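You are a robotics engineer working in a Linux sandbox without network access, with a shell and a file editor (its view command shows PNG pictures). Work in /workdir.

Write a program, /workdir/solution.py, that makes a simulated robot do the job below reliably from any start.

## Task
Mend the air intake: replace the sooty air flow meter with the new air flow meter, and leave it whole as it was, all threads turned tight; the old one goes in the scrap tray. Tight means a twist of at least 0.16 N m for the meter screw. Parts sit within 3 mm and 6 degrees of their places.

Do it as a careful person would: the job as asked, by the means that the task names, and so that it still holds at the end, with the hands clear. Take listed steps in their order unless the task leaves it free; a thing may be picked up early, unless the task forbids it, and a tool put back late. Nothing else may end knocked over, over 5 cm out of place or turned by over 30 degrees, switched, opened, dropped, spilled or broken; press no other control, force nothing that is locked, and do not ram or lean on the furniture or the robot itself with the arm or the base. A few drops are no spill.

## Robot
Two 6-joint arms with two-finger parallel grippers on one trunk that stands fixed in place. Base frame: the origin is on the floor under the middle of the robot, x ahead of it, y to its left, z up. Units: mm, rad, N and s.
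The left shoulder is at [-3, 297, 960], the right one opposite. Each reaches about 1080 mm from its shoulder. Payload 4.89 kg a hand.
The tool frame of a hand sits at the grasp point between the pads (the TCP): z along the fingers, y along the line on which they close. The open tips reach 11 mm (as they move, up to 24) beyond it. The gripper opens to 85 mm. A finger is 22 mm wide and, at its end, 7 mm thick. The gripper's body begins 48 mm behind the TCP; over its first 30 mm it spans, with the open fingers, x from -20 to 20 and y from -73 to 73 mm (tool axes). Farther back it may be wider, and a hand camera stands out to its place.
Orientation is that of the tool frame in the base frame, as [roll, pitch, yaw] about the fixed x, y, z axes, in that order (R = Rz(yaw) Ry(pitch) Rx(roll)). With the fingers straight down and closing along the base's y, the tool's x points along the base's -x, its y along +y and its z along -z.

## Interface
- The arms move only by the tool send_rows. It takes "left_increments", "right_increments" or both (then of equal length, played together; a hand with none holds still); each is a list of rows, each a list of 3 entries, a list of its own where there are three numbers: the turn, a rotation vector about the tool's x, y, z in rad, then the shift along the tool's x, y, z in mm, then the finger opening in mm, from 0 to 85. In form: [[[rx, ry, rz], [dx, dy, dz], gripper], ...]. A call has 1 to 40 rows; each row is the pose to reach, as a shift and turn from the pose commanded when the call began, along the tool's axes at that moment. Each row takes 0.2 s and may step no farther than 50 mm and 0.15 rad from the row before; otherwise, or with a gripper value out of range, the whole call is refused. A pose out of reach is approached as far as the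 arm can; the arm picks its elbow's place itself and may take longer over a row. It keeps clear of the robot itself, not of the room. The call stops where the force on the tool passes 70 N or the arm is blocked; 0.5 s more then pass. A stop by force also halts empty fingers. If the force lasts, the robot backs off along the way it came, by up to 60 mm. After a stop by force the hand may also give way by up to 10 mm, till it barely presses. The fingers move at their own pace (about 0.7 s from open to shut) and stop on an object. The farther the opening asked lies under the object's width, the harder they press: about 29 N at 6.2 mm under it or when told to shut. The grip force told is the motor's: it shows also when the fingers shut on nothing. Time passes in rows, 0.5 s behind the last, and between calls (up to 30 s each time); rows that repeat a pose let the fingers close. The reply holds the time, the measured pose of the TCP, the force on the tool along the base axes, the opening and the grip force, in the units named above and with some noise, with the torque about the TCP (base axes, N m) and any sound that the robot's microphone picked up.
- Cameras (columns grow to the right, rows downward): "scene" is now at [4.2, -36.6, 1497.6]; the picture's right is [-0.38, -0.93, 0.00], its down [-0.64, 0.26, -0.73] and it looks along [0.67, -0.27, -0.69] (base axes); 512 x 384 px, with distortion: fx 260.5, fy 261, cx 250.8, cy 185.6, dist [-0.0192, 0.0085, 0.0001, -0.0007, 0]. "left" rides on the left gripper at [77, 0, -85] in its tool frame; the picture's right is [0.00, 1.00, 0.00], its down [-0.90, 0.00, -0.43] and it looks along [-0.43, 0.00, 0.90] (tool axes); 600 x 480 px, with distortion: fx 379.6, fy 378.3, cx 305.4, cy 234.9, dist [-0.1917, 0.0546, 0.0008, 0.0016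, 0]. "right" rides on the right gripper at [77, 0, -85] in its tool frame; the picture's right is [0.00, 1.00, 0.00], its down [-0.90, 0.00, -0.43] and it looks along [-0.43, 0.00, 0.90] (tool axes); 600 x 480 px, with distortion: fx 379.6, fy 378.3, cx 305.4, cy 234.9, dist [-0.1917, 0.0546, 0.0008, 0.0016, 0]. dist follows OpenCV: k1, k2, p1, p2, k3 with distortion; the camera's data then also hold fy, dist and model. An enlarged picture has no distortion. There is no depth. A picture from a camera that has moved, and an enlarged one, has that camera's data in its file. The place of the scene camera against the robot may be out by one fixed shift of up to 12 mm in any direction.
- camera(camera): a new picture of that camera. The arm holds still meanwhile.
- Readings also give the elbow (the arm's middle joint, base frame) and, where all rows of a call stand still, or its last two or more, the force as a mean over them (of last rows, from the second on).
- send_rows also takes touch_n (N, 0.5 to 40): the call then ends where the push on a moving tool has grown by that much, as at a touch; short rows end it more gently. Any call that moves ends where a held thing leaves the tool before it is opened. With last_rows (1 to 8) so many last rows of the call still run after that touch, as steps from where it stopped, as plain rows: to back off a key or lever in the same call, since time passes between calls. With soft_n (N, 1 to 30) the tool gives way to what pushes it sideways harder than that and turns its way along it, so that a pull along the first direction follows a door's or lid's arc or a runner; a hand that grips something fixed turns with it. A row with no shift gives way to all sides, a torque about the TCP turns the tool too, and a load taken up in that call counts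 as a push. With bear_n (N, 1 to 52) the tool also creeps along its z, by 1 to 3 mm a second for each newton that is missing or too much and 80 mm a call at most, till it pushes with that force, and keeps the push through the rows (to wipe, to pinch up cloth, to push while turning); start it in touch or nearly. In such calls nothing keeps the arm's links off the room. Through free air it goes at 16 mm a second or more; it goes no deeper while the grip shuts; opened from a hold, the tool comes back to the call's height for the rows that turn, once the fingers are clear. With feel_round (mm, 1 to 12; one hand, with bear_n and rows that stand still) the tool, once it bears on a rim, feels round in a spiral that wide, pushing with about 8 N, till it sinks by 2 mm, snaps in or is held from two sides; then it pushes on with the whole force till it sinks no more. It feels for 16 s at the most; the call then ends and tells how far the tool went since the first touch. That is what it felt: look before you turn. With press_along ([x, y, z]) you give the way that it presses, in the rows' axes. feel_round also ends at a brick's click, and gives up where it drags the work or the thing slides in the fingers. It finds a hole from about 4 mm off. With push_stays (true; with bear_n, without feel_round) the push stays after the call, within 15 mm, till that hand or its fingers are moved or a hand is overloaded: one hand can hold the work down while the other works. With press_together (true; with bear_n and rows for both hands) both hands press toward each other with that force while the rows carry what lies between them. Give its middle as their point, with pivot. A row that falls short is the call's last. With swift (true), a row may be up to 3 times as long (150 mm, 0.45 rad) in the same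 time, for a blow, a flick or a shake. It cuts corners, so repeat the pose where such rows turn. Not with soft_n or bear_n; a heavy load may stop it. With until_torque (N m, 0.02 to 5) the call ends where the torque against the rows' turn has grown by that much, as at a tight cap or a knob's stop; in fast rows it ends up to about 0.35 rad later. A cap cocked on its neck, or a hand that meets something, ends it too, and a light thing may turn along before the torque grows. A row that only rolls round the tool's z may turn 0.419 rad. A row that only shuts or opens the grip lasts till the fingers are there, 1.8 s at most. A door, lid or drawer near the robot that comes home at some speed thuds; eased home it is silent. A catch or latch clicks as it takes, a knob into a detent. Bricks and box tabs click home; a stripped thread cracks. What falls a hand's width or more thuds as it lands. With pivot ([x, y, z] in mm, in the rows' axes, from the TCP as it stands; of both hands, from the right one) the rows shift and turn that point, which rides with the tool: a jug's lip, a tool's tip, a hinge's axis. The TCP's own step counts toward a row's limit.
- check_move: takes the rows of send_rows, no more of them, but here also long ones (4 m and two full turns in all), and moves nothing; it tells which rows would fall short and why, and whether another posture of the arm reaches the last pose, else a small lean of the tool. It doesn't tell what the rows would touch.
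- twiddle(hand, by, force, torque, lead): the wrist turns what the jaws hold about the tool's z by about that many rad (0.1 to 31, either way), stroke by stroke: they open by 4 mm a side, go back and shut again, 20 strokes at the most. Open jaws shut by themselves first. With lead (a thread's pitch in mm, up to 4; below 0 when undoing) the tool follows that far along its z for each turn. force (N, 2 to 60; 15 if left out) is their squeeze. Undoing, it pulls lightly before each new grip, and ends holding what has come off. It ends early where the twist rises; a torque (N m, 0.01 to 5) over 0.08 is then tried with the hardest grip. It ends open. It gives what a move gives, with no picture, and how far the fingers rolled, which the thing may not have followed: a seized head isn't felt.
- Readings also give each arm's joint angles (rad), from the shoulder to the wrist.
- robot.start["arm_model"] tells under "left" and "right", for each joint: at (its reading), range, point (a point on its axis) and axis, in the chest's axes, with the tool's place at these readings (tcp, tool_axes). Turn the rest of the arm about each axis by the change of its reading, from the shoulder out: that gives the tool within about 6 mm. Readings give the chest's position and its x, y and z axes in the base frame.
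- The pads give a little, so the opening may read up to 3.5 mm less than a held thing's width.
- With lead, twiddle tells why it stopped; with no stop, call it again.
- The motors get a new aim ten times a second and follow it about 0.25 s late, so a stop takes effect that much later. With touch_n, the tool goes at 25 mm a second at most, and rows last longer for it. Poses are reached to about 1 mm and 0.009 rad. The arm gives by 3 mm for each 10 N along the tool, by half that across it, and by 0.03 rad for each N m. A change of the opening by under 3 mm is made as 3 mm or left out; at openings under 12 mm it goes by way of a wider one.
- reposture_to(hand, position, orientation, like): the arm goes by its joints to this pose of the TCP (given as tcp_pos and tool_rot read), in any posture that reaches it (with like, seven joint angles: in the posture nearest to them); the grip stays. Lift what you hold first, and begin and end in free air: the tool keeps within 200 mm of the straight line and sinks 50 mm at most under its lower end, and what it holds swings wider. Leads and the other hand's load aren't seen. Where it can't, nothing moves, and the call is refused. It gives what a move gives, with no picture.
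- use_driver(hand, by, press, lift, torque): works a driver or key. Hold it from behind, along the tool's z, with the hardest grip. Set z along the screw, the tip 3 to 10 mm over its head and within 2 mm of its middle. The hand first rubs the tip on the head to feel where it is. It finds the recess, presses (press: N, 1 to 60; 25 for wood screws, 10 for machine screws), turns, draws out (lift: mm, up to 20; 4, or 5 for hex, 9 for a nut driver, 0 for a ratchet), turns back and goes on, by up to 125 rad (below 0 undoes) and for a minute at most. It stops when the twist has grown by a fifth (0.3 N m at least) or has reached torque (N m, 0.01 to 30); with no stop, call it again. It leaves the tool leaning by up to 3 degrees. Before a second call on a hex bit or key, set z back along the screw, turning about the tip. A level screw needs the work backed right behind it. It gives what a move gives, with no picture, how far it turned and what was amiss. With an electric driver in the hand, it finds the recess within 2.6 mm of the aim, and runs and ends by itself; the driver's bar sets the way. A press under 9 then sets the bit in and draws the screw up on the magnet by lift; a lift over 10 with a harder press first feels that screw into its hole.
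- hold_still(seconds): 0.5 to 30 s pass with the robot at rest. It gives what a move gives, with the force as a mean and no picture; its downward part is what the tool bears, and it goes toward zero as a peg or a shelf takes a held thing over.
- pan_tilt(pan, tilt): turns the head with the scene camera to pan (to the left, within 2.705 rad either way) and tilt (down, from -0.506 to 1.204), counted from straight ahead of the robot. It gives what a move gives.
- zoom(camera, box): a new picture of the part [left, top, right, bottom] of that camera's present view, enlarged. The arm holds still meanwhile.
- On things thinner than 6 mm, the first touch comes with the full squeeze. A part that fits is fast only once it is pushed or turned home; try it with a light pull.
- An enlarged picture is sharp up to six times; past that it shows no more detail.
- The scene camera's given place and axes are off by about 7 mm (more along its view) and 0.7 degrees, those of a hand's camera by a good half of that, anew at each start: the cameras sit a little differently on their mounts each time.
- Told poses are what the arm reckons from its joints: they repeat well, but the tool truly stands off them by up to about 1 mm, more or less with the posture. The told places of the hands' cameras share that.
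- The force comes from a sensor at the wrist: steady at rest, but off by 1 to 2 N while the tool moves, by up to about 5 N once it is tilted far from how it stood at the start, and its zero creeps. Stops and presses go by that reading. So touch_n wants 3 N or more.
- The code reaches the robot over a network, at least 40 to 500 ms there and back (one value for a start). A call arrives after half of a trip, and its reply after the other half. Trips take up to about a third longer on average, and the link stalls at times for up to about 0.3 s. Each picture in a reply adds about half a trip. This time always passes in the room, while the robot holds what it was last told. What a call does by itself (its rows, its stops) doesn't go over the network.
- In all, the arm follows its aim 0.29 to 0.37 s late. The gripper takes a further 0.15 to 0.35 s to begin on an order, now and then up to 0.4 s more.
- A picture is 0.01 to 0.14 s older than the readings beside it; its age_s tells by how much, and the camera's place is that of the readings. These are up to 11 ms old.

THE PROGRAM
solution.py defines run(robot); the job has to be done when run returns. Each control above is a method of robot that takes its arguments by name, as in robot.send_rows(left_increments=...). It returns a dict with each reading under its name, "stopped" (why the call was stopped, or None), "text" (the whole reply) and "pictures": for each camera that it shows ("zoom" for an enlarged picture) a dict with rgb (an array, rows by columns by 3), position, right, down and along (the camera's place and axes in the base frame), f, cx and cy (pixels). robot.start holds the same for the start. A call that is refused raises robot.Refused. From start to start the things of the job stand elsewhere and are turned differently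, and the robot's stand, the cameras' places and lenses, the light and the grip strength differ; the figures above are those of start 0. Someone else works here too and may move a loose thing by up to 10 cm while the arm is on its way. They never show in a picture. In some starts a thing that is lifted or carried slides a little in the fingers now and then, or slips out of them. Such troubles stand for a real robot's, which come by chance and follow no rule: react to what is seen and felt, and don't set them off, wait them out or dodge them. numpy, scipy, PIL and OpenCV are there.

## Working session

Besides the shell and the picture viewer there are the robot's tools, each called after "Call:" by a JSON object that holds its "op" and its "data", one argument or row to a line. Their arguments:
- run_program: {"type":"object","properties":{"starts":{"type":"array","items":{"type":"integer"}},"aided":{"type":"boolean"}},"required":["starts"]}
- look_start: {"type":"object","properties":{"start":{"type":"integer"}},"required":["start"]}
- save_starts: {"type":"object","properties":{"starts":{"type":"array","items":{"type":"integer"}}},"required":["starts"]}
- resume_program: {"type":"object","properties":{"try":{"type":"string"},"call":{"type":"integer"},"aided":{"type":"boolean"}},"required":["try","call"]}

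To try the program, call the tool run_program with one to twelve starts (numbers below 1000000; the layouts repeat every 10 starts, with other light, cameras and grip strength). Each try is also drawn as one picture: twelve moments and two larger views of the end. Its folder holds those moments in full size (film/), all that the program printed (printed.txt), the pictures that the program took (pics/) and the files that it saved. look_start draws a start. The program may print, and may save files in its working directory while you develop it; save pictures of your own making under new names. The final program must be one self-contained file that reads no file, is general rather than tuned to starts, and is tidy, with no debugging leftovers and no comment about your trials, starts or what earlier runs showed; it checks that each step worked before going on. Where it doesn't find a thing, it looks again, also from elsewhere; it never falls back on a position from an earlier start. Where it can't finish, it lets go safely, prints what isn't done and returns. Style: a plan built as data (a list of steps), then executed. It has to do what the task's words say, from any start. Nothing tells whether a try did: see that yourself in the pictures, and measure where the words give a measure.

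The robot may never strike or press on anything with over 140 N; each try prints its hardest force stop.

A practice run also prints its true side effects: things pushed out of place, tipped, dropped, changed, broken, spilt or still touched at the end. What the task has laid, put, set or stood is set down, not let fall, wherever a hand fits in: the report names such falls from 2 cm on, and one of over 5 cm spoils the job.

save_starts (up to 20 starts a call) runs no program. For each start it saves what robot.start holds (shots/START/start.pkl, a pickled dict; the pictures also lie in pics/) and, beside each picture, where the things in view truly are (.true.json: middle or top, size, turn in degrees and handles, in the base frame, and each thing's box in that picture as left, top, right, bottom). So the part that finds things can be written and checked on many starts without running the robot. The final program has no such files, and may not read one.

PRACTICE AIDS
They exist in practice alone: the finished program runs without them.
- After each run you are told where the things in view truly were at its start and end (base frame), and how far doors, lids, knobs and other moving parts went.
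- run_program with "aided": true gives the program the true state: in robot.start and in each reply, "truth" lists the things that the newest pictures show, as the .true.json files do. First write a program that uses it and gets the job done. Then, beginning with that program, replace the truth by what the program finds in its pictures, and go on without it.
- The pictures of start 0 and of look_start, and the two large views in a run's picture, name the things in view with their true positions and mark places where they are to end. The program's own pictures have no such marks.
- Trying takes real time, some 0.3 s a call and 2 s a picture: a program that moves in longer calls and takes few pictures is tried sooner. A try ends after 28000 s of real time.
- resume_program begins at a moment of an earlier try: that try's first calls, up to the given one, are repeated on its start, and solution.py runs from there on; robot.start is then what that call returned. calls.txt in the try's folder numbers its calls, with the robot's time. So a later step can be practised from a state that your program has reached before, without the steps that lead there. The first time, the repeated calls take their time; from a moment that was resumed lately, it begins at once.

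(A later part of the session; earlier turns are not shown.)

```bash
cd /workdir/dev; cat p50_sight.py
```

```text
# ---------------------------------------------------------------- finding things

def find_screw(view, guess, reach):
    """The middle of the bright ring on a screw's head, on the level of the guess, or None."""
    image = np.exp(brightness(view) - 5.0)
    grid, scores = round_scores(view, image, guess, reach, (2.9, 3.65), (4.8, 6.0))
    best = np.unravel_index(scores.argmax(), scores.shape)
    if scores[best] < 0.15:
        return None
    centre, radius, share = trace_circle(view, image, grid[best], SCREW_RING, 0.7, ridge=True)
    return centre if share > 0.6 and abs(radius - SCREW_RING) < 0.25 else None


class Sight:
    """Finds things with the head's and the right hand's cameras and notes them in the room."""

    def __init__(self, robot, room, arm):
        self.robot, self.room, self.arm = robot, room, arm
        self.head, self.eye = Eye(robot, "scene"), Eye(robot, "right", arm)
        self.gaze = np.array(robot.start["head pan, tilt"], float)
        self.glance = (0.0, 0.0)
        self.overview = None
        self.lost = {}

    @property
    def level(self):
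        return self.room["bench"].p[2]

    def parking(self, arm):
        """A place for an arm out of the way, before its shoulder."""
        shift = [330.0, -130.0, 100.0] if arm.side == "left" else [400.0, -120.0, 120.0]
        return Pose(at_height(arm.base, arm.chain.points[1][2]) + shift, facing(yaw_of(shift)))

    def park(self, arm):
        self.room.travel(arm, self.parking(arm))

    def overviews(self):
        """Pictures of the bench from the head, which looks about for as long as more are wanted."""
        self.park(self.arm)
        for glance in ((0.0, 0.0), (0.5, 0.1), (-0.4, 0.1), (0.0, -0.25)):
            if glance != self.glance:
                self.glance = glance
                self.robot.pan_tilt(pan=float(self.gaze[0] + glance[0]), tilt=float(min(self.gaze[1] + glance[1], 1.2)))
            wide = self.head.picture()
            yield self.head.look(wide.p + 1000.0 * wide.R[:, 2], 520.0)

    def look_round(self, target, half, distance, pitch, count, upright=False, skip=()):
        """Enlarged pictures of a place from several sides."""
        views = []
        for tool in self.room.stances(self.arm, target, distance, math.radians(pitch), count, upright, skip):
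            self.room.travel(self.arm, tool)
            views.append(self.eye.look(target, half))
        if len(views) < min(count, 2):
            raise Trouble(f"the hand's camera gets no view of {np.round(target)}")
        return views

    def ignored(self, view, name):
        """Where in a view other dark things, the hand's own fingers and their load are."""
        dark = [solid for other, solid in self.room.things.items()
                if other != name and other in ("intake", "new meter", "old meter", "driver", "left arm")]
        parts = view.hand + view.load + ([] if name == "driver" else [part for solid in dark for part in solid.parts])
        size = 2 * round(1.5 * view.focal[0] / 250.0) + 1
        return cv2.dilate(paint(view, parts), np.ones((size, size), np.uint8))

    def blocks(self, name):
        """What a thing can neither enter nor be seen through."""
        names = ("bench", "stand", "rack", "tray", "left arm") if name != "driver" else ("bench", "intake", "left arm")
        return [self.room.things[other] for other in names if other in self.room and other != name]

    # ---- things that stand on the bench

    def spot(self, view, name, near=None, within=900.0, sized=False):
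        """A rough pose of a standing thing from one picture, or None."""
        kind, shade = KINDS[name], brightness(view)

        def fits(pose):
            if np.linalg.norm(flat(pose.p - (self.arm.base if near is None else near))) > within:
                return False
            if name != "stand":
                return name != "rack" or np.linalg.norm(pose.p - self.room["stand"].p) > 60.0
            wood, holes = (view.sample(shade, pose(points)[None]) for points in (STAND_HOLES * [1, 0, 1], STAND_HOLES))
            return (wood - holes).max() > 0.4

        level = None if sized else self.level + kind.height
        return spot(view, kind.feature(view), kind.levels, kind.seen, level, kind.period, fits,
                    convex=name not in ("intake", "rack"), least=0.7 if name in ("stand", "leaflet") else 0.55)

    def map_bench(self, view):
        """Note all that a picture from the head shows."""
        for name in ("intake", "leaflet", "tray", "driver", "rack"):
            near = self.room["driver"].p if name == "rack" and "driver" in self.room else self.room["stand"].p
            pose = self.spot(view, name, near, 60.0 if name == "rack" else 900.0)
            if pose:
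                self.room.put(name, pose)

    def survey(self):
        """Find the meter stand, whose size tells the bench's height, and the things round it."""
        for view in self.overviews():
            stand = self.spot(view, "stand", within=1200.0, sized=True)
            if stand:
                stand = fit_outline([view], warmth, STAND, stand, [0, 0, 0.1, 40, 40, 40], [6, 4, 3], 0.03)[0]
                self.room.put("bench", Pose(stand.p), BENCH)
                self.room.put("stand", stand)
                self.overview = view
                return self.map_bench(view)
        raise Trouble("the meter stand is not to be seen")

    def calibrate(self):
        """Learn how the hand's camera sits on its mount, and the bench's height, from the stand's holes."""
        target = self.room["stand"]([0, 0, STAND_TOP])
        for tool in self.room.stances(self.arm, target, 330.0, math.radians(20), 2):
            self.room.travel(self.arm, tool)
            view = self.eye.picture()
            stand = self.spot(view, "stand", target, 250.0, sized=True)
            if stand:
                break
        else:
            self.survey()
            raise Trouble("the meter stand is not where it was")
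        stand = fit_outline([view], warmth, STAND, stand, [0, 0, 0.1, 20, 20, 20], [4, 3, 2], 0.03)[0]
        self.room.put("bench", Pose(stand.p), BENCH)
        self.room.put("stand", stand)
        marks, sightings = stand(STAND_HOLES), []
        for distance, pitch, count in ((225.0, 42, 2), (185.0, 14, 4)):
            for view in self.look_round(marks.mean(axis=0), 68.0, distance, pitch, count, upright=pitch < 20):
                holes = [find_hole(view, mark, STAND_HOLE, 18.0) for mark in marks]
                sightings += [(view, k, view.project(hole)) for k, hole in enumerate(holes) if hole is not None]
        if len(sightings) < 6:
            raise Trouble("the stand's holes are not to be seen")
        mount, marks, misses = fit_mount(sightings, marks, np.linalg.norm(STAND_HOLES[1] - STAND_HOLES[0]))
        if misses.max() > 0.8:
            raise Trouble("the views of the stand do not agree")
        self.eye.mount = mount
        stand = Pose(marks.mean(axis=0) - STAND_TOP * UP, rz(yaw_of(marks[1] - marks[0]) - math.pi / 2))
        self.room.put("bench", Pose(stand.p), BENCH)
        self.room.put("stand", stand)
        seen = self.spot(self.overview, "stand", stand.p, 40.0)
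        if seen:
            self.head.mount[3:] += self.overview.told_R.T @ (stand.p - seen.p)
            self.overview.remount(self.head.mount)
        self.map_bench(self.overview)

    def rough_places(self, name):
        """Where a standing thing may be: where it last was, then where the head sees it."""
        if name in self.room:
            yield self.room[name]
        for view in self.overviews():
            pose = self.spot(view, name, self.room["stand"].p)
            if pose:
                self.room.put(name, pose)
                yield pose

    def fit_standing(self, view, name, pose):
        kind = KINDS[name]
        return fit_outline([view], kind.feature, kind.seen, pose, [0, 0, 0.1, 5, 5, 0], [4, 2, 1.5], 0.03,
                           ignored=[self.ignored(view, name)])

    def find_standing(self, name):
        """Find the stand, the rack or the tray from close by."""
        top = np.vstack(KINDS[name].parts)[:, 2].max()
        for rough in self.rough_places(name):
            for tool in self.room.stances(self.arm, rough([0, 0, top]), 270.0, math.radians(20), 2, skip=(name,)):
                self.room.travel(self.arm, tool)
                view = self.eye.look(rough([0, 0, top / 2]), 135.0)
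                pose = self.spot(view, name, rough.p, 200.0)
                if not pose:
                    view = self.eye.picture()
                    pose = self.spot(view, name, rough.p, 200.0)
                pose, share = self.fit_standing(view, name, pose) if pose else (None, 0.0)
                if share > 0.3:
                    if name == "rack":
                        hole = find_hole(self.eye.look(pose(top * UP), 25.0), pose(top * UP), RACK_HOLE, 8.0)
                        pose = pose if hole is None else Pose(hole - top * UP, pose.R)
                    self.room.put(name, pose)
                    return pose
        raise Trouble(f"the {name} is not to be seen")

    def still_stands(self, name):
        """Whether a picture from where the hand is shows a standing thing at its noted pose."""
        seen, share = self.fit_standing(self.eye.picture(), name, self.room[name])
        return share > 0.45 and np.linalg.norm(seen.p - self.room[name].p) < 3.0

    def tray_holds_meter(self):
        """Whether something of a meter's size hides the tray's floor, and nothing lies over its rim."""
        tray = self.find_standing("tray")
        view = self.eye.look(tray(12.0 * UP), 100.0)
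        inside = level_grid(12.0 * UP, 60.0, 1.0)[15:-15]
        rim = np.vstack([np.linspace(a, b, 60) for a, b in itertools.pairwise(
            np.array([[1, 1, 1], [-1, 1, 1], [-1, -1, 1], [1, -1, 1], [1, 1, 1]]) * [66.0, 51.0, 24.0])])[None]
        inside, rim = (view.sample(redness(view), tray(points)) for points in (inside, rim))
        dull = 0.5 * np.median(inside)
        return np.sum(inside < dull) > 700 and ndimage.uniform_filter1d((rim[0] < dull) * 1.0, 8).max() < 0.9

    # ---- screws and the seat

    def see_screws(self, meter, reach=3.0):
        """The heads of the screws in a meter's ears (None for an empty ear), and the views used."""
        views = self.look_round(meter([0, -3, 12]), 39.0 + reach, 175.0, 12, 2, upright=True, skip=("new meter", "old meter"))
        heads = []
        for ear in EARS:
            found = [(view, find_screw(view, meter(ear + 12.5 * UP), reach)) for view in views]
            rays = [(view, view.project(point)) for view, point in found if point is not None]
            head, miss = meet(rays) if len(rays) == 2 else (None, math.inf)
            heads.append(head if miss < 0.8 else None)
        return heads, views

    def find_seat(self):
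        """Find the old meter in the intake by its two screws and its brown connector; returns the screws' heads."""
        for rough in self.rough_places("intake"):
            self.room.put("old meter", rough)
            heads, views = self.see_screws(rough, 20.0)
            if any(head is None for head in heads):
                continue
            if abs(np.linalg.norm(heads[1] - heads[0]) - np.linalg.norm(EARS[1] - EARS[0])) > 1.2:
                continue
            seats = []
            for a, b in (heads, heads[::-1]):
                axes = rz(yaw_of(b - a) - yaw_of(EARS[1] - EARS[0]))
                seat = Pose(at_height((a + b) / 2 - axes @ EARS.mean(axis=0), self.level + SEAT), axes)
                connector = seat(level_grid([0, 21, 13.6], 4.0, 1.0))
                seats.append((sum(view.sample(warmth(view), connector).mean() for view in views), seat, [a, b]))
            _, seat, heads = max(seats, key=lambda s: s[0])
            self.room.put("intake", seat)
            self.room.put("old meter", seat)
            return heads
        raise Trouble("the old meter's screws are not to be seen")

    # ---- things that may lie any way

    def fit(self, views, name, pose, stiff=(0.3, 0.3, 0.3, 8, 8, 8), reaches=(5, 4, 3, 2, 1.5, 1), axes=np.eye(3)):
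        feature, least = EDGES[name]
        return fit_outline(views, feature, KINDS[name].seen, pose, stiff, reaches, least, self.blocks(name),
                           [self.ignored(view, name) for view in views], axes)

    def variants(self, name, pose):
        """A pose and those that look much like it."""
        if name == "driver":
            ends = (Pose(np.zeros(3)), Pose([0, 0, 188.0], turn([math.pi, 0, 0])))
            return [pose @ end @ Pose(np.zeros(3), rz(a)) for end in ends for a in np.radians([0, 20, 40])]
        return [pose @ Pose(np.zeros(3), rz(a)) for a in np.radians([0, 180])]

    def blobs_like(self, view, name):
        """Places at which a view shows a patch of about the colour and size of a thing."""
        kind, places = KINDS[name], []
        image = kind.feature(view)
        known = self.ignored(view, name) | paint(view, self.room.things["leaflet"].parts if "leaflet" in self.room else [])
        for contour in blobs(np.where(known > 0, np.median(image), image), kind.levels, 12, image.size / 6):
            place = view.on_level(contour[:, 0].mean(axis=0), self.level + 25.0)
            area = cv2.contourArea(contour) / view.scale(place) ** 2
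            if 420.0 < area < 3600.0 and np.linalg.norm(flat(place - self.room["stand"].p)) < 700.0 \
                    and np.linalg.norm(flat(place - self.arm.base)) < 1150.0:
                places.append((abs(math.log(area / 1500.0)) + np.linalg.norm(place - self.room["stand"].p) / 250.0, place))
        return [place for _, place in sorted(places, key=lambda p: p[0])]

    def loose_places(self, name):
        """Where a loose thing may be: where it last was, then wherever a camera sees its like."""
        middle = np.vstack(KINDS[name].seen).mean(axis=0)
        if name in self.room:
            yield self.room[name](middle)
        last = self.room[name] if name in self.room else self.lost.get(name)
        for centre in ([at_height(last(middle), self.level)] if last else []) + [self.room["stand"].p]:
            for tool in self.room.stances(self.arm, centre + 60.0 * UP, 330.0, math.radians(12), 2, skip=(name,)):
                self.room.travel(self.arm, tool)
                yield from self.blobs_like(self.eye.picture(), name)[:2]
        for view in self.overviews():
            yield from self.blobs_like(view, name)[:3]

    def find_near(self, name):
        """Measure a thing that should be close to its noted pose, or else search for it."""
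        if name not in self.room:
            return self.find_loose(name)
        noted, middle = self.room[name], np.vstack(KINDS[name].seen).mean(axis=0)
        if name == "driver":
            views = self.look_round(noted(middle), 55.0, 200.0, 50, 2, skip=(name,))
        else:
            views = self.look_round(noted(8.0 * UP), 46.0, 180.0, 16, 2, upright=True, skip=(name,))
        pose, share = self.fit(views, name, noted, (0.05, 0.05, 0.1, 3, 3, 3), (5, 3, 2, 1.5, 1, 0.6))
        if share < 0.55:
            if name == "new meter" and self.in_stand(noted):
                self.find_standing("stand")
            pose = self.find_loose(name)
            if not self.in_stand(pose):
                return pose
            views = self.look_round(pose(8.0 * UP), 46.0, 180.0, 16, 2, upright=True, skip=(name,))
        if name != "driver" and self.in_stand(pose):
            upright = Pose(at_height(pose(8.0 * UP), self.level + STAND_TOP), rz(pose.yaw))
            pose = self.fit(views, name, upright, (0, 0, 0.1, 3, 3, 0), (1.5, 1, 0.6))[0]
        self.room.put(name, pose)
        return pose

    def in_stand(self, meter):
        return meter.tilt < 0.08 and np.linalg.norm(self.room["stand"](STAND_HOLES) - meter.p, axis=1).min() < 3.5

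    def find_loose(self, name):
        """Find a meter or the driver, however it lies."""
        kind, tried = KINDS[name], []
        middle = np.vstack(kind.seen).mean(axis=0)
        for place in self.loose_places(name):
            if sum(np.linalg.norm(place - other) < 25.0 for other in tried) > 1:
                continue
            tried.append(place)
            try:
                views = self.look_round(place, 68.0, 235.0, 50 if name == "driver" else 27, 3, skip=(name, "bench"))
            except Trouble:
                continue
            guesses = search_poses(views, kind.feature, kind.seen, place, self.blocks(name),
                                   [self.ignored(view, name) for view in views])
            guesses = [pose for guess in guesses[:1 if name == "driver" else 3] for pose in self.variants(name, guess)]
            if name != "driver":
                guesses += [Pose(hole, rz(yaw)) for hole in self.room["stand"](STAND_HOLES)
                            if np.linalg.norm(flat(hole - place)) < 30.0 for yaw in np.radians(np.arange(0, 360, 30))]
            fits = [self.fit(views, name, pose) for pose in guesses]
            fits = [fit for fit in fits if fit[0](np.vstack(kind.parts))[:, 2].min() > self.level - 4.0]
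            pose, share = max(fits + [(None, 0.0)], key=lambda fit: fit[1])
            if share > 0.5 and np.linalg.norm(pose(middle) - place) < 45.0:
                if name == "driver" and name in self.room:
                    turned = yaw_of(pose.R.T @ self.room[name].R[:, 0])
                    pose = pose @ Pose(np.zeros(3), rz(turned - wrap(turned, math.pi / 3)))
                self.room.put(name, pose)
                return pose
        raise Trouble(f"the {name} is not to be found")

    def still_there(self, name):
        """Whether a picture from where the hand is shows the thing at its noted pose."""
        pose = self.room[name]
        middle = np.vstack(KINDS[name].seen).mean(axis=0)
        view = self.eye.look(pose(middle), 50.0)
        seen, share = self.fit([view], name, pose, (0.02, 0.02, 0.02, 2, 2, 0.5), (3, 2, 1))
        return share > 0.35 and np.linalg.norm(seen(middle) - pose(middle)) < 2.5

    def inspect_meter(self):
        """Measure how a meter sits in the fingers; returns whether it has slid between the pads."""
        tool, load = self.arm.tool, self.arm.load
        noted = tool @ load.in_hand
        view = self.eye.look(noted(-10.0 * UP), 58.0)
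        fingers = [cv2.dilate(paint(view, view.hand), np.ones((11, 11), np.uint8))]
        feature, least = EDGES[load.name]

        def fit(pose, stiff, reaches):
            return fit_outline([view], feature, METER, pose, stiff, reaches, least, ignored=fingers, axes=tool.R)

        slides = [tool @ Pose([0, 0, z], turn([0, angle, 0])) @ load.in_hand for z in (0, 6) for angle in (0, -0.2, 0.2)]
        seen, share = max((fit(pose, [0, 0.15, 0, 5, 0.5, 5], (6, 4, 3, 2, 1, 0.6)) for pose in slides), key=lambda f: f[1])
        slid = share > max(0.45, fit(noted, [0, 0.004, 0, 0.2, 0.2, 0.2], (1, 0.6))[1] + 0.12)
        if slid:
            load.in_hand = tool.inverse() @ seen
        return slid

    def inspect_driver(self):
        """Measure how the driver sits in the fingers: roughly by its handle, then by the end of its shank."""
        tool, load = self.arm.tool, self.arm.load
        pose = tool @ load.in_hand
        view = self.eye.look(pose(90.0 * UP), 45.0)
        pose, share = fit_outline([view], greenness, HANDLE, pose, [0.01, 0.15, 0.01, 5, 0.5, 5], (8, 5, 3, 2, 1, 0.6), 0.05,
                                  axes=tool.R)
        if share < 0.5:
            raise Trouble("the driver is not to be seen in the fingers")
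        view = self.eye.look(pose(8.0 * UP), 14.0)
        handle = cv2.dilate(paint(view, [pose(part) for part in HANDLE]), np.ones((21, 21), np.uint8))
        fine, share = fit_outline([view], darkness, SHANK, pose, [0, 0, 0, 2, 2, 0], (2.5, 1.5, 0.8, 0.4), 0.04,
                                  ignored=[handle], axes=tool.R)
        load.in_hand = tool.inverse() @ (fine if share > 0.4 else pose)
        return load.in_hand, share
```

```bash
cd /workdir/dev; cat p60_job.py p62_driver.py
```

```text
# ---------------------------------------------------------------- the job

def lean_of(tool):
    return math.acos(min(1.0, -tool.R[2, 2]))


def spun(pose, count):
    """A pose turned about the upright through its origin in so many even steps."""
    return [Pose(pose.p, rz(2 * math.pi * k / count) @ pose.R) for k in range(count)]


class Job:
    """The steps of the job. Each looks at how things stand, so it can be begun again after a trouble."""

    def __init__(self, robot):
        self.room = Room()
        self.left, self.right = Arm(robot, "left"), Arm(robot, "right")
        self.sight = Sight(robot, self.room, self.right)
        self.depot = self.left_post = self.driver_yaw = None
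        self.heads = [None, None]

    # ---- taking and letting go

    def fits_hand(self, tool, opening, name, least=2.0):
        """The least gap on the way in along the fingers, and out upwards; None if it is too small."""
        poses = [tool, tool.backed(20.0), tool.backed(55.0), tool.moved(25.0 * UP), tool.moved(65.0 * UP)]
        gap = self.room.hand_gap(tool, opening - 12.0, (name,))
        for pose in poses:
            if gap > least:
                gap = min(gap, self.room.clearance(self.right, pose, opening, (name,), loaded=False))
        return gap if gap > least else None

    def awkward(self, tool):
        """A cost for leaning fingers, and a small one for a far reach and a camera on the far side."""
        wrist = flat(tool.backed(240.0).p - self.right.base)
        return lean_of(tool) ** 2 + max(0.0, np.linalg.norm(wrist) - 600.0) / 2000.0 + 0.02 * (tool.R[:, 0] @ unit(wrist))

    def best_place(self, name, in_hand, width, targets, steepest=1.3):
        """Of some poses for a held thing, the one that the hand reaches best, with its cost."""
        best = (math.inf, None)
        tools = [(target, target @ in_hand.inverse()) for target in targets]
        for cost, target, tool in sorted(((self.awkward(tool), target, tool) for target, tool in tools
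                                          if lean_of(tool) < steepest), key=lambda t: t[0]):
            if cost + 0.15 > best[0]:
                break
            gap = self.fits_hand(tool, width + 14.0, name)
            if gap is not None and cost + 1.5 / gap < best[0]:
                best = (cost + 1.5 / gap, target)
        return best

    def choose_grasp(self, name, pose, grasps, targets, steepest=1.3):
        """The grasp on a thing at a pose that serves best to bring it to one of some poses; if
        none does, the best one for just moving it."""
        options = []
        for grasp in grasps:
            tool = pose @ grasp.tool
            gap = self.fits_hand(tool, grasp.width + 14.0, name) if lean_of(tool) < 1.0 else None
            if gap is not None:
                options.append((grasp.cost + self.awkward(tool) + 1.5 / gap, grasp))
        if not options:
            raise Trouble(f"the hand cannot get at the {name}")
        options.sort(key=lambda option: option[0])
        best = (math.inf, options[0][1])
        for cost, grasp in options:
            if cost < best[0]:
                cost += self.best_place(name, grasp.tool.inverse(), grasp.width, targets, steepest)[0]
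                best = (cost, grasp) if cost < best[0] else best
        return best[1]

    def take(self, name, grasp):
        """Close the right hand on a thing."""
        arm, tool = self.right, self.room[name] @ grasp.tool
        self.room.travel(arm, tool.backed(55.0), grasp.width + 14.0)
        if not self.seated(name) and not self.sight.still_there(name):
            raise Trouble(f"the {name} is no longer where it was")
        if arm.feel(tool, 6.0, 5.0) > 2.0:
            raise Trouble(f"the fingers met something on the way to the {name}")
        miss = (tool.inverse() @ arm.tool).p
        width = arm.grip(0.0)
        if not grasp.width - 4.0 < width < grasp.width + 4.0:
            arm.grip(grasp.width + 14.0)
            raise Trouble(f"the fingers closed to {width} mm, not on the {name}")
        arm.load = Load(name, KINDS[name].parts, grasp.tool.inverse().moved(-miss * [1, 0, 1]), width)
        self.room.remove(name)

    def lift(self, height, force=15.0):
        if self.right.feel(self.right.aim.moved(height * UP), force, 5.0) > 3.0:
            raise Trouble(f"the {self.right.load.name} does not come free")

    def tool_for(self, pose):
        """The tool pose that brings the right hand's load to a pose."""
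        return pose @ self.right.load.in_hand.inverse()

    def place_for_load(self, targets, steepest=1.3):
        load = self.right.load
        return self.best_place(load.name, load.in_hand, load.width, targets, steepest)[1]

    def let_go(self, back=55.0):
        arm = self.right
        load, arm.load = arm.load, None
        self.room.put(load.name, arm.tool @ load.in_hand, load.parts)
        arm.grip(load.width + 14.0)
        arm.go(arm.aim.backed(back), step=12.0)

    def bring_over(self, name, places, height):
        """Bring the load that high over the best of some places on a standing thing, which may
        have been moved. Returns the place, or None if the hand reaches none as it holds the load."""
        for fresh in (False, True):
            place = self.place_for_load(places())
            if place is None:
                return None
            self.room.travel(self.right, self.tool_for(place.moved(height * UP)))
            if fresh or self.sight.still_stands(name):
                return place
            self.sight.find_standing(name)

    def inspect_load(self):
        """Measure how the driver or a meter sits in the fingers, against the bare bench."""
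        arm, load = self.right, self.right.load
        stand, is_driver = self.room["stand"].p, load.name == "driver"
        for spot in self.free_spots(45.0 if is_driver else 70.0, (self.depot.p + stand) / 2 if self.depot else stand)[:20]:
            for swing in np.radians([0, 45, -45, 90, -90, 135, -135, 180]):
                axes = rz(swing) @ arm.aim.R
                ray, height = axes @ (load.in_hand.p - CAMERA_AT), 45.0 if is_driver else 90.0
                tool = Pose(at_height(spot + ray * height / min(ray[2], -60.0), spot[2] + height) - axes @ load.in_hand.p, axes)
                if self.room.clearance(arm, tool) > 20.0:
                    self.room.travel(arm, tool)
                    return self.sight.inspect_driver() if is_driver else self.sight.inspect_meter()
        raise Trouble(f"there is no bare place over which to look at the {load.name}")

    def lower(self, place, early=12.0):
        """Lower the load till it rests, about at a pose, and let it go."""
        arm = self.right
        if arm.feel(self.tool_for(place.moved(-8.0 * UP)), 5.0, 2.5) > 8.0 + early:
            raise Trouble(f"the {arm.load.name} met something on its way down")
        if not arm.stopped and arm.force[2] < 2.0:
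            raise Trouble(f"there is nothing under the {arm.load.name}")
        self.let_go()

    def free_spots(self, radius, near):
        """Bare places on the bench, the nearest to a point first."""
        view, level = self.sight.overview, self.sight.level
        places = level_grid(at_height(self.room["stand"].p, level), 450.0, 25.0).reshape(-1, 3)
        rings = places[:, None] + np.array([r * heading(a) for r in (radius / 2, radius) for a in np.arange(12) * math.pi / 6])
        tint, bare = view.sample(warmth(view), rings), np.ones(len(places), bool)
        for solid in self.room.others("bench", "left arm"):
            bare &= solid.distance(places + 10.0 * UP) > radius
        close = bare & (np.linalg.norm(places - self.room["stand"].p, axis=1) < 260.0)
        bare &= view.shows(rings).all(axis=1) & (np.abs(tint - np.median(tint[close])).max(axis=1) < 0.09)
        return sorted(places[bare], key=lambda place: np.linalg.norm(flat(place - near)))

    def recover(self):
        """After a trouble: let things settle, and get the right hand out of any narrow place."""
        arm = self.right
        arm.rest(1.5)
        if not arm.load and 0.0 == arm.opening < arm.width - 1.0:
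            arm.grip(min(85.0, arm.width + 14.0))
        if self.room.clearance(arm, arm.tool, q=arm.q) < 15.0:
            arm.feel(arm.aim.moved(50.0 * UP) if arm.load else arm.aim.backed(45.0), 25.0, 5.0)

    def set_down(self):
        """Set whatever the right hand holds, but for the driver, down on bare bench."""
        arm = self.right
        if arm.load and arm.load.name != "driver":
            for spot in self.free_spots(70.0, arm.tool.p)[:1]:
                self.room.travel(arm, Pose(spot + 130.0 * UP, facing(yaw_of(spot - arm.base))))
            self.release(arm)

    def release(self, arm):
        """Lower a hand till it touches, and open it."""
        arm.feel(Pose(at_height(arm.aim.p, self.sight.level), arm.aim.R), 5.0, 5.0)
        arm.load = None
        arm.grip(50.0)
        arm.feel(arm.aim.moved(100.0 * UP), 20.0, 5.0)

    def clear_hands(self):
        for arm in (self.right, self.left):
            if arm.load:
                self.release(arm)
        self.sight.park(self.right)
        self.park_left()

    # ---- the first look

    def survey(self):
        self.park_left()
        self.sight.survey()

    def calibrate(self):
        self.sight.calibrate()

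    def find_seat(self):
        self.heads = self.sight.find_seat()

    # ---- the meters

    def stand_places(self):
        return [pose for hole in self.room["stand"](STAND_HOLES) for pose in spun(Pose(hole), 24)]

    def seated(self, name):
        return name in self.room and np.linalg.norm(self.room[name].p - self.room["intake"].p) < 3.0

    def stand_new_meter(self):
        """Stand the new meter upright in a hole of the meter stand."""
        arm, name = self.right, "new meter"
        for _ in range(4):
            if arm.load:
                self.inspect_load()
            else:
                pose = self.sight.find_near(name)
                if self.sight.in_stand(pose):
                    return
                self.take(name, self.choose_grasp(name, pose, meter_grasps(), self.stand_places()))
                self.lift(65.0)
            place = self.bring_over("stand", self.stand_places, PROBE + 16.0)
            if place:
                self.lower(place, 4.0)
            else:
                self.lay_handier()
        raise Trouble("the new meter does not stand in the stand")

    def lay_handier(self):
        """Lay the held meter down in the open, with its head towards the robot."""
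        arm, stand = self.right, self.room["stand"].p
        for spot in self.free_spots(85.0, stand + 200.0 * unit(flat(arm.base - stand)))[:12]:
            towards = unit(flat(arm.base - spot))
            place = self.place_for_load([pose for pose in lying_meters(spot) if pose.R[:, 2] @ towards > 0.3])
            if place:
                self.room.travel(arm, self.tool_for(place.moved(35.0 * UP)))
                return self.lower(place)
        raise Trouble("there is no room to lay the meter down")

    def tray_places(self):
        return lying_meters(self.room["tray"](TRAY_FLOOR * UP))

    def scrap_old_meter(self):
        """Pull the old meter out and lay it in the scrap tray."""
        arm, name = self.right, "old meter"
        for _ in range(4):
            if not arm.load:
                if self.sight.tray_holds_meter() and not self.seated(name):
                    return
                pose = self.room[name] if self.seated(name) else self.sight.find_near(name)
                self.take(name, self.choose_grasp(name, pose, meter_grasps(), self.tray_places()))
                self.lift(65.0, 30.0)
            place = self.bring_over("tray", self.tray_places, 40.0)
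            if place:
                self.lower(place)
            else:
                self.lay_handier()
        raise Trouble("the old meter does not lie in the tray")

    def fit_new_meter(self):
        """Take the new meter, with the screws in its ears, from the stand and push it home in the intake."""
        arm, name, seat = self.right, "new meter", self.room["intake"]
        if not self.seated(name):
            if arm.load:
                self.inspect_load()
            else:
                self.stand_new_meter()
                upright = [grasp for grasp in meter_grasps() if grasp.width > 35.0 and lean_of(grasp.tool) < 0.1]
                self.take(name, self.choose_grasp(name, self.room[name], upright, [seat]))
                self.lift(65.0)
            self.room.travel(arm, self.tool_for(seat.moved((PROBE + 14.0) * UP)))
            if arm.feel(self.tool_for(seat.moved((PROBE - 8.0) * UP)), 6.0, 2.0) > 2.0:
                raise Trouble("the new meter does not go into the intake")
            arm.feel(self.tool_for(seat.moved(-9.0 * UP)), 24.0, 2.0)
            if (arm.tool @ arm.load.in_hand).p[2] > seat.p[2] + 2.0:
                raise Trouble("the new meter does not go home")
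            self.let_go()
            self.room.put(name, seat)
        self.heads = self.sight.see_screws(seat)[0]
        if any(head is None for head in self.heads):
            raise Trouble("a screw is missing from the new meter")

    # ---- the driver: the rack is reached only with leaning fingers, so the left hand takes it in between

    def choose_depot(self):
        """Choose where the left hand is to hold the driver by its blade: over bare bench beside the work."""
        left, stand = self.left, self.room["stand"].p
        aside = stand + 240.0 * unit(flat(stand - self.room["intake"].p))
        options = []
        for spot in [s for s in self.free_spots(70.0, aside) if np.linalg.norm(s - stand) > 215.0][:12]:
            for yaw in np.radians([-45, -60, -75, -90, -30]):
                depot, axes = Pose(spot + 65.0 * UP, rz(yaw - math.pi / 2)), facing(yaw, math.radians(65))
                tool = Pose(depot(37.0 * UP) - 8.0 * axes[:, 2], axes)
                q = left.chain.posture(tool)
                if q is not None and self.room.clearance(left, tool, 40.0, ("left arm",)) > 18.0 \
                        and self.right.chain.posture(Pose(depot(180.0 * UP), facing(0.0))) is not None:
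                    slack = np.minimum(q - left.chain.range[:, 0], left.chain.range[:, 1] - q).min()
                    options.append((np.linalg.norm(spot - aside) / 300.0 - min(slack, 0.45), depot, tool))
        if not options:
            raise Trouble("there is no room to pass the driver from hand to hand")
        _, self.depot, self.left_post = min(options, key=lambda option: option[0])

    def move_left(self, goal, opening=40.0):
        self.room.remove("left arm")
        try:
            self.room.travel(self.left, goal, opening)
        finally:
            self.room.put_arm(self.left)

    def park_left(self):
        self.move_left(self.sight.parking(self.left))

    def ready_left(self):
        """Bring the open left hand to its post."""
        if np.linalg.norm(self.left.tool.p - self.left_post.p) > 3.0:
            if np.linalg.norm(flat(self.right.tool.p - self.depot.p)) < 330.0:
                self.sight.park(self.right)
            self.move_left(self.left_post)
        if self.left.width < 35.0:
            self.left.grip(40.0)
            self.room.put_arm(self.left)

    def pass_driver(self, then=None):
        """Pass the driver from the right hand to the left, turned so that a given grasp can follow."""
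        left, right = self.left, self.right
        self.ready_left()
        places = spun(self.depot, 6)
        if then:
            places = [place for place in places if self.fits_hand(place @ then.tool, then.width + 14.0, "driver")
                      and self.awkward(place @ then.tool) < lean_of(then.tool) ** 2 + 0.06] or places
        place = self.place_for_load(places, 1.7) or self.place_for_load(spun(self.depot, 6), 1.7)
        if place is None:
            raise Trouble("the hands cannot meet")
        self.room.travel(right, self.tool_for(place.moved(65.0 * UP)))
        if right.feel(self.tool_for(place), 6.0, 5.0) > 2.0:
            raise Trouble("the driver met the left fingers")
        if not 3.5 < left.grip(0.0) < 8.0:
            left.grip(40.0)
            raise Trouble("the left fingers did not close on the driver's blade")
        left.load = Load("driver", DRIVER, left.tool.inverse() @ place, left.width)
        self.room.put_arm(left)
        self.let_go()

    def take_from_left(self, grasp):
        self.take("driver", grasp)
        self.left.load = None
        self.left.grip(40.0)
        self.room.put_arm(self.left)
        self.lift(65.0)

    def fetch_driver(self, then=None):
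        """Get the driver into the left hand, from wherever it is."""
        if self.left.load:
            self.left.rest()
            return
        if not self.right.load:
            pose = self.sight.find_loose("driver")
            self.driver_yaw = pose.yaw if self.driver_yaw is None else self.driver_yaw
            if self.room.things["left arm"].distance(pose([[0, 0, 100.0]]) + [[0, 0, 0], [0, 0, 90], [0, 0, 180]]).min() < 110.0:
                self.sight.park(self.right)
                self.park_left()
            grasps = driver_grasps(RACK_LEANS if pose.tilt < 0.5 else np.radians([45, 60, 75, 90]))
            self.take("driver", self.choose_grasp("driver", pose, grasps, spun(self.depot, 6), 1.7))
            self.lift(65.0)
        self.pass_driver(then)

    def wield_driver(self):
        """Get the driver into the right hand, along its fingers."""
        arm = self.right
        if arm.load and arm.load.in_hand.tilt > math.pi - 0.2:
            self.inspect_load()
            if np.linalg.norm(arm.load.in_hand.p[:2]) < 3.0 and arm.width < 29.0:
                return
        self.fetch_driver()
        pose = self.sight.find_near("driver")
        grasps = [grasp for grasp in driver_grasps([0.0]) if grasp.cost == 0.0]
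        grasps = [grasp for grasp in grasps if abs((pose @ grasp.tool).R[:, 1] @ self.depot.R[:, 1]) > 0.85]
        self.take_from_left(self.choose_grasp("driver", pose, grasps, [pose]))
        self.inspect_load()

    def rack_place(self):
        return Pose(self.room["rack"]((RACK_TOP - RACK_DEPTH) * UP), rz(self.driver_yaw))

    def return_driver(self):
        """Stand the driver in its rack, turned as it was."""
        if self.driver_yaw is None:
            return
        if "rack" not in self.room:
            self.sight.find_standing("rack")
        for _ in range(3):
            home = self.rack_place()
            if not self.right.load and not self.left.load:
                pose = self.sight.find_near("driver")
                if pose.tilt < 0.1 and np.linalg.norm(pose.p - home.p) < 6.0:
                    return
            self.fetch_driver(self.choose_grasp("driver", home, driver_grasps(RACK_LEANS), [home]))
            self.sight.find_standing("rack")
            pose = self.sight.find_near("driver")
            self.take_from_left(self.choose_grasp("driver", pose, driver_grasps(RACK_LEANS), [self.rack_place()]))
            place = self.bring_over("rack", lambda: [self.rack_place()], RACK_DEPTH + 12.0) \
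                or self.bring_over("rack", lambda: spun(self.rack_place(), 12), RACK_DEPTH + 12.0)
            if place:
                self.lower(place, 8.0)
        raise Trouble("the driver does not stand in its rack")
```

```bash
cd /workdir/dev; cat p64_screws.py p90_plan.py xdev.py lib.py build.py show.sh
```

```text
    # ---- the screws

    def over_screw(self, head, sense, height):
        """The upright tool pose with the driver's tip over a screw, wound up for a stroke."""
        arm = self.right
        tool = Pose(head + 110.0 * UP, facing(yaw_of(head - arm.base)))
        q = arm.chain.posture(tool)
        axes = tool.R @ rz(-sense * STROKE / 2 - arm.chain.roll_sign * q[5])
        return Pose(head + height * UP - axes @ arm.load.in_hand.p, axes)

    def roll_rows(self, angles, start=Pose(np.zeros(3))):
        """Rows that roll the tool about the driver's tip, from a pose given in the tool's axes."""
        tip = self.right.load.in_hand.p
        poses = [start @ Pose(tip - rz(angle) @ tip, rz(angle)) for angle in angles]
        return [(turn_of(pose.R), pose.p) for pose in poses]

    def stroke(self, head, angle, rows, **options):
        """Press the driver's tip into a screw and turn it; returns how high the head stands over the flange."""
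        arm = self.right
        start = Pose(flat(head - (arm.aim @ arm.load.in_hand).p) @ arm.aim.R + 3.0 * UP)
        angles = np.r_[0.0, 0.0, np.linspace(0.0, angle, rows + 1), angle, angle]
        arm.send(self.roll_rows(angles, start), bear_n=10.0, **options)
        return (arm.tool @ arm.load.in_hand).p[2] + RECESS - self.room["intake"].p[2]

    def wind_back(self, sense):
        """Draw the driver out of the recess, set it upright and turn it back for the next stroke."""
        arm = self.right
        angle = -sense * STROKE / 2 - arm.roll
        angles = np.r_[0.0, np.linspace(0.0, angle, math.ceil(abs(angle) / 0.4) + 1)]
        tip, upright = arm.load.in_hand.p, turn(np.cross(UP, -UP @ arm.aim.R))
        arm.send(self.roll_rows([0.0], Pose(-8.5 * UP)) + self.roll_rows(angles[1:], Pose(tip - upright @ tip - 8.5 * UP, upright)))

    def draw_out(self):
        """Ease the twist, under which the tip would stick, and lift the driver off the screw."""
        arm = self.right
        for _ in range(3):
            for _ in range(6):
                if arm.load and abs(arm.moment[2]) > 0.09:
                    arm.send(self.roll_rows([-math.copysign(0.03, arm.moment[2])] * 3))
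            if arm.feel(arm.aim.moved(30.0 * UP), 22.0, 3.0) < 20.0:
                return
        raise Trouble("the driver sticks in the screw")

    def set_driver(self, k, sense):
        """Bring the driver's tip close over a screw in the intake; returns the place of its head."""
        self.wield_driver()
        head, self.heads[k] = self.heads[k], None
        head = self.sight.see_screws(self.room["intake"])[0][k] if head is None else head
        if head is None:
            raise Trouble("the screw is not to be seen")
        self.room.travel(self.right, self.over_screw(head, sense, 25.0))
        self.right.go(self.over_screw(head, sense, 4.0), step=8.0)
        return head

    def undo_screw(self, k):
        """Turn a screw of the old meter till it rises no more."""
        arm = self.right
        head, heights = self.set_driver(k, -1), []
        try:
            while len(heights) < 16:
                heights.append(self.stroke(head, -STROKE, 12))
                if heights[-1] < max(heights) - 2.5 or abs(arm.moment[2]) > 0.4:
                    raise Trouble("the driver came off the screw")
                if len(heights) > 2 and heights[-1] - heights[-2] < 0.25:
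                    if heights[-1] > SCREW_FREE - 2.5 and (len(heights) > 8 or heights[-1] - heights[-3] < 0.4):
                        return
                    if heights[-1] - heights[-3] < 0.1:
                        break
                self.wind_back(-1)
            raise Trouble("the screw does not turn out")
        finally:
            self.draw_out()

    def take_screw(self, head, k):
        """Lift a loose screw out of an ear of the old meter; returns whether it came."""
        arm, outward = self.right, math.copysign(1.0, EARS[k][0])
        grasp = grasp_at([3.5 * outward, 0, -7.3], -UP, [0, -outward, 0], SCREW_HEAD)
        tool = Pose(head, self.room["intake"].R) @ grasp.tool
        self.room.travel(arm, tool.backed(25.0), 20.0)
        if arm.feel(tool, 5.0, 2.0) > 1.5:
            raise Trouble("the fingers met something on the way to the screw")
        miss = (tool.inverse() @ arm.tool).p
        if abs(arm.grip(0.0) - SCREW_HEAD) > 2.0:
            raise Trouble("the fingers did not close on the screw's head")
        arm.load = Load("screw", SCREW, grasp.tool.inverse().moved(-miss * [1, 0, 1]), arm.width)
        if arm.feel(arm.aim.moved(25.0 * UP), 6.0, 2.5) < 18.0:
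            return True
        arm.load = None
        arm.grip(20.0)
        arm.go(arm.aim.backed(30.0), step=8.0)
        return False

    def insert_screw(self, meter, k):
        """Stand the held screw in an ear of a meter; it can only be off its place along the pads."""
        arm = self.right
        places = [Pose(meter(EARS[k] + SCREW_LENGTH * UP), rz(meter.yaw + swing)) for swing in (0.0, 0.15, -0.15, 0.3, -0.3)]
        tools = [tool for tool in map(self.tool_for, places) if arm.chain.posture(tool) is not None]
        if not tools:
            raise Trouble("the hand does not reach the ear")
        self.room.travel(arm, tools[0].moved(25.0 * UP))
        for along in (0.0, 1.2, -1.2, 2.4, -2.4):
            tool = tools[0] @ Pose([along, 0.0, 0.0])
            arm.go(tool.moved(10.0 * UP), step=8.0)
            if arm.feel(tool, 3.0, 1.0) < 3.5:
                arm.load = None
                arm.grip(20.0)
                return arm.go(arm.aim.backed(30.0), step=8.0)
            arm.go(arm.aim.moved(4.0 * UP), step=4.0)
        raise Trouble("the screw does not go into the ear")

    def move_screw(self, k):
        """Move a loose screw from its ear of the old meter to the same ear of the new one."""
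        arm = self.right
        for _ in range(3):
            if arm.load and arm.load.name == "screw":
                self.sight.find_near("new meter")
            else:
                self.fetch_driver()
                self.stand_new_meter()
                head = self.sight.see_screws(self.room["intake"])[0][k]
                if head is None:
                    break
                if not self.take_screw(head, k):
                    self.undo_screw(k)
                    continue
            self.insert_screw(self.room["new meter"], k)
            break
        if self.sight.see_screws(self.room["new meter"])[0][k] is None:
            raise Trouble("the screw does not stand in the new meter's ear")

    def drive_screw(self, k):
        """Turn a screw of the new meter down, and then tight."""
        arm = self.right
        head = self.set_driver(k, 1)
        heights = [head[2] - self.room["intake"].p[2]]
        try:
            while len(heights) < 18:
                heights.append(self.stroke(head, STROKE, 14 if heights[-1] > SCREW_TIGHT + 2.6 else 35, until_torque=0.14))
                if (arm.stopped or arm.moment[2] > 0.08) and self.tighten():
                    if abs(heights[-1] - SCREW_TIGHT) > 2.0:
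                        raise Trouble("the screw is tight, but not down")
                    return
                if len(heights) > 5 and abs(heights[-1] - heights[-5]) < 0.4:
                    break
                self.wind_back(1)
            raise Trouble("the screw does not turn in")
        finally:
            self.draw_out()

    def tighten(self):
        """Turn on in small steps till the twist is well over what is asked; gives up if it stays low."""
        arm, twists = self.right, []
        while arm.roll < 2.97 and (len(twists) < 5 or twists[-1] > 0.08):
            arm.send(self.roll_rows([0.025 if twists and twists[-1] > 0.12 else 0.05] * 4), bear_n=10.0)
            twists.append(arm.moment[2])
            if twists[-1] > 2.0 * TIGHT or sum(twists[-4:]) > 4 * 1.5 * TIGHT:
                return True
        return False


# ---------------------------------------------------------------- the plan

ATTEMPTS = 6
PLAN = [
    ("look over the bench", Job.survey),
    ("calibrate the hand's camera", Job.calibrate),
    ("find the old meter in the intake", Job.find_seat),
    ("stand the new meter in the meter stand", Job.stand_new_meter),
    ("choose where to pass the driver", Job.choose_depot),
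    ("bring the left hand there", Job.ready_left),
    ("fetch the driver", Job.fetch_driver),
    ("undo the first screw", Job.undo_screw, 0),
    ("undo the second screw", Job.undo_screw, 1),
    ("move the first screw to the new meter", Job.move_screw, 0),
    ("move the second screw to the new meter", Job.move_screw, 1),
    ("lay the old meter in the scrap tray", Job.scrap_old_meter),
    ("push the new meter home", Job.fit_new_meter),
    ("drive the first screw tight", Job.drive_screw, 0),
    ("drive the second screw tight", Job.drive_screw, 1),
    ("stand the driver in its rack", Job.return_driver),
    ("take the hands clear", Job.clear_hands),
]
GIVE_UP = [("set down what is held", Job.set_down)] + PLAN[-2:]


def carry_out(job, title, step, *arguments):
    """Do one step, again after a trouble; returns whether it worked."""
    for attempt in range(ATTEMPTS):
        try:
            if attempt:
                job.recover()
            step(job, *arguments)
            return True
        except Trouble as trouble:
            print(f"{title}: {trouble}")
            if isinstance(trouble, Slipped):
                job.room.remove(trouble.name)
                job.sight.lost[trouble.name] = trouble.pose
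    return False


def run(robot):
    job = Job(robot)
    for number, step in enumerate(PLAN):
        if not carry_out(job, *step):
            tidied = [step for step in GIVE_UP if carry_out(job, *step)]
            print("Not done: " + "; ".join(step[0] for step in PLAN[number:] if step not in tidied) + ".")
            return
    print("Done.")


# ======== dev hooks ========
import pickle, time, sys, os, traceback
np.set_printoptions(suppress=True, precision=2, linewidth=170)
Pose.__repr__ = lambda s: f"P({s.p} y{math.degrees(s.yaw):.1f} t{math.degrees(s.tilt):.1f})"
DEV = dict(calls=0, clock=0.0, truth={}, depth=0)
def say(*a): print(f"[{DEV['calls']:4d} {DEV['clock']:6.1f}]" + "  " * DEV['depth'], *a)
def brief(x):
    if isinstance(x, (View, Arm, Job)): return type(x).__name__[0]
    if isinstance(x, Grasp): return f"G(w{x.width} z{x.tool.R[:,2]} y{x.tool.R[:,1]})"
    if isinstance(x, (list, tuple)): return "[" + ", ".join(brief(y) for y in x[:4]) + (f"..{len(x)}" if len(x) > 4 else "") + "]"
    if isinstance(x, (float, np.floating)): return f"{x:.2f}"
    return str(x).replace("\n", "")
class Spy:
    def __init__(s, robot): s.r = robot; s.start = robot.start; s.Refused = robot.Refused; s.note(robot.start)
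    def note(s, r):
        DEV['clock'] = r.get('clock', DEV['clock']); DEV['reply'] = r
        tr = r.get('truth') or []
        for n in {t['name'] for t in tr}: DEV['truth'][n] = [t for t in tr if t['name'] == n]
    def __getattr__(s, name):
        if name.startswith('__'): raise AttributeError(name)
        f = getattr(s.r, name)
        def g(**k):
            DEV['calls'] += 1
            r = f(**k); s.note(r)
            if r.get('stopped'): say('   stop:', str(r['stopped'])[:160])
            for line in r.get('text', '').splitlines():
                if any(w in line.lower() for w in ('sound', 'thud', 'crack', 'click', 'heard')): say('   SOUND:', line[:200])
            return r
        return g
def trace(owner, name, after=None, args=True):
    f = getattr(owner, name) if isinstance(owner, type) else globals()[name]
    def g(*a, **k):
        DEV['depth'] += 1; t0 = time.process_time()
        try: r = f(*a, **k)
        except Trouble as e:
            DEV['depth'] -= 1; say(name, 'RAISED', e); raise
        DEV['depth'] -= 1
        say(name, brief([x for x in a if not isinstance(x, (Job, Sight, Room, Arm))]) if args else '', '->', brief(r), after(*a) if after else '', f'cpu {time.process_time()-t0:.1f}' if time.process_time() - t0 > 1 else '')
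        return r
    if isinstance(owner, type): setattr(owner, name, g)
    else: globals()[name] = g
def armstate(a): return f"{a.side[0]} p={a.tool.p} f={a.force} m={a.moment} w={a.width} q5={a.q[5]:.2f}"
def tr(name): return [(t.get('centre'), t.get('yaw'), t.get('tilt')) for t in DEV['truth'].get(name, [])]
for n in ('find_standing', 'find_holes', 'see_screws', 'find_seat', 'find_loose', 'find_near', 'still_there', 'inspect_meter', 'still_stands', 'tray_holds_meter', 'inspect_driver'):
    if hasattr(Sight, n): trace(Sight, n)
trace(Sight, 'calibrate', lambda s: f"mount {np.degrees(s.eye.mount[:3])} {s.eye.mount[3:]} " + str({k: v.pose for k, v in s.room.things.items()}))
trace(Sight, 'survey', lambda s: str({k: v.pose for k, v in s.room.things.items()}))
trace(Arm, 'feel', lambda a, *x: armstate(a)); trace(Arm, 'grip', lambda a, *x: armstate(a))
for n in ('choose_grasp', 'place_for_load', 'take', 'let_go', 'lay_handier', 'recover', 'pass_driver', 'take_screw', 'insert_screw'): trace(Job, n)
trace(Job, 'choose_depot', lambda j: f"{j.depot}")
for n in ('stroke', 'tighten'): trace(Job, n, lambda j, *a: armstate(j.right))
_fit = Sight.fit
def fit_(s, views, name, *a, **k):
    r = _fit(s, views, name, *a, **k); DEV.setdefault('shares', []).append(round(float(r[1]), 2)); return r
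Sight.fit = fit_
for n in ('find_loose', 'find_near', 'still_there'):
    def mk(f):
        def g(*a, **k):
            DEV['shares'] = []
            try: return f(*a, **k)
            finally: say('     shares', DEV['shares'])
        return g
    setattr(Sight, n, mk(getattr(Sight, n)))
def freeze(job):
    def enc(o):
        if isinstance(o, Spy): return ('SPY',)
        if isinstance(o, (Grasp, Kind)): return ('NT', type(o).__name__, [enc(x) for x in o])
        if type(o).__name__ in globals() and isinstance(globals()[type(o).__name__], type) and hasattr(o, '__dict__'):
            if id(o) in seen: return ('REF', id(o))
            seen.add(id(o)); return ('OBJ', type(o).__name__, id(o), {k: enc(v) for k, v in o.__dict__.items() if k != 'logs'})
        if isinstance(o, dict): return ('D', {k: enc(v) for k, v in o.items()})
        if isinstance(o, list): return ('L', [enc(v) for v in o])
        if isinstance(o, tuple): return ('T', [enc(v) for v in o])
        return ('V', o)
    seen = set(); return enc(job)
def thaw(e, spy):
    refs = {}
    def dec(e):
        if e[0] == 'SPY': return spy
        if e[0] == 'NT': return globals()[e[1]](*[dec(x) for x in e[2]])
        if e[0] == 'REF': return refs[e[1]]
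        if e[0] == 'OBJ':
            o = refs[e[2]] = object.__new__(globals()[e[1]])
            for k, v in e[3].items(): o.__dict__[k] = dec(v)
            return o
        if e[0] == 'D': return {k: dec(v) for k, v in e[1].items()}
        if e[0] == 'L': return [dec(v) for v in e[1]]
        if e[0] == 'T': return tuple(dec(v) for v in e[1])
        return e[1]
    return dec(e)
def run(robot):
    spy = Spy(robot); first = 0
    if RESUME:
        import base64, zlib
        first, DEV['calls'], e = pickle.loads(zlib.decompress(base64.b64decode(RESUME))); job = thaw(e, spy)
    else: job = Job(spy)
    for number, (title, *step) in enumerate(PLAN):
        if number < first: continue
        pickle.dump((number, DEV['calls'], freeze(job)), open(f'state{number}.pkl', 'wb'))
        if number == STOP: break
        say(f'==== {number} {title}')
        if not carry_out(job, title, *step):
            say('FAILED', title); break
    else:
        pickle.dump((len(PLAN), DEV['calls'], freeze(job)), open(f'state{len(PLAN)}.pkl', 'wb'))
    if 'extra' in globals(): extra(job)
    say('end')
import glob
exec(''.join(open('/workdir/dev/'+f).read() for f in sorted(x.split('/')[-1] for x in glob.glob('/workdir/dev/p[0-9][0-9]_*.py'))))
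import pickle, json, time
np.set_printoptions(suppress=True, precision=3, linewidth=160)
def loadpic(path):
    from PIL import Image
    d=json.load(open(path.replace('.png','.json'))); d['rgb']=np.array(Image.open(path).convert('RGB')); return d
def sheet(ims, cols, w=400, out='/workdir/pics/m.png'):
    ims=[cv2.cvtColor(m,cv2.COLOR_GRAY2RGB) if m.ndim==2 else m for m in ims]
    ims=[cv2.resize(m,(w,int(m.shape[0]*w/m.shape[1])),interpolation=cv2.INTER_AREA if m.shape[1]>w else cv2.INTER_CUBIC) for m in ims]
    h=max(m.shape[0] for m in ims); W=np.zeros((h*((len(ims)+cols-1)//cols),w*min(cols,len(ims)),3),np.uint8)
    for i,m in enumerate(ims): W[(i//cols)*h:(i//cols)*h+m.shape[0],(i%cols)*w:(i%cols+1)*w]=m
    cv2.imwrite(out,W[...,::-1])
def draw(im, view, pts, col=(255,255,0), r=0):
    for q in view.project(np.asarray(pts).reshape(-1,3)):
        if np.all(np.abs(q)<5000): cv2.circle(im,(int(q[0]*8),int(q[1]*8)),max(6,r*8),col,-1 if r==0 else 1,cv2.LINE_AA,3)
def ring(c,r,n=60):
    a=np.linspace(0,2*np.pi,n); return np.asarray(c)+r*np.stack([np.cos(a),np.sin(a),0*a],-1)
def data(s): return pickle.load(open(f'/workdir/runs/014_start{s}/data.pkl','rb'))
def wire(im, view, parts, pose, col=(255,255,0)):
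    for part in parts:
        h=cv2.convexHull(np.round(np.clip(view.project(pose(part)),-4000,4000)*8).astype(np.int32)); cv2.polylines(im,[h],True,col,1,cv2.LINE_AA,3)
"""build.py final | dev [stop=N] [from=runs/xxx:N] [extra=file]"""
import sys, glob, base64, zlib, pickle
src=''.join(open(f).read() for f in sorted(glob.glob('/workdir/dev/p[0-9][0-9]_*.py')))
if sys.argv[1]=='dev':
    o=dict(a.split('=') for a in sys.argv[2:]); res=None
    if 'from' in o:
        d,n=o['from'].split(':'); b=open(f'/workdir/runs/{d}/state{n}.pkl','rb').read(); res=base64.b64encode(zlib.compress(b)).decode(); print('resume', d, 'at call',pickle.loads(b)[1])
    src+=open('/workdir/dev/xdev.py').read()+f"\nATTEMPTS = {o.get('att',1)}\nSTOP = {o.get('stop',99)}\n"+(open('/workdir/dev/'+o['extra']).read() if 'extra' in o else '')+f"\nRESUME = {res!r}\n"
compile(src,'solution.py','exec'); open('/workdir/solution.py','w').write(src); print(len(src.splitlines()),'lines')
#!/bin/bash
# show.sh [dir] [width]: printed.txt of the newest run
d=${1:-$(ls -d /workdir/runs/* | tail -1)}; [ -d "$d" ] || d=$(ls -d /workdir/runs/$1* | tail -1)
echo $d; cut -c1-${2:-220} $d/printed.txt
```

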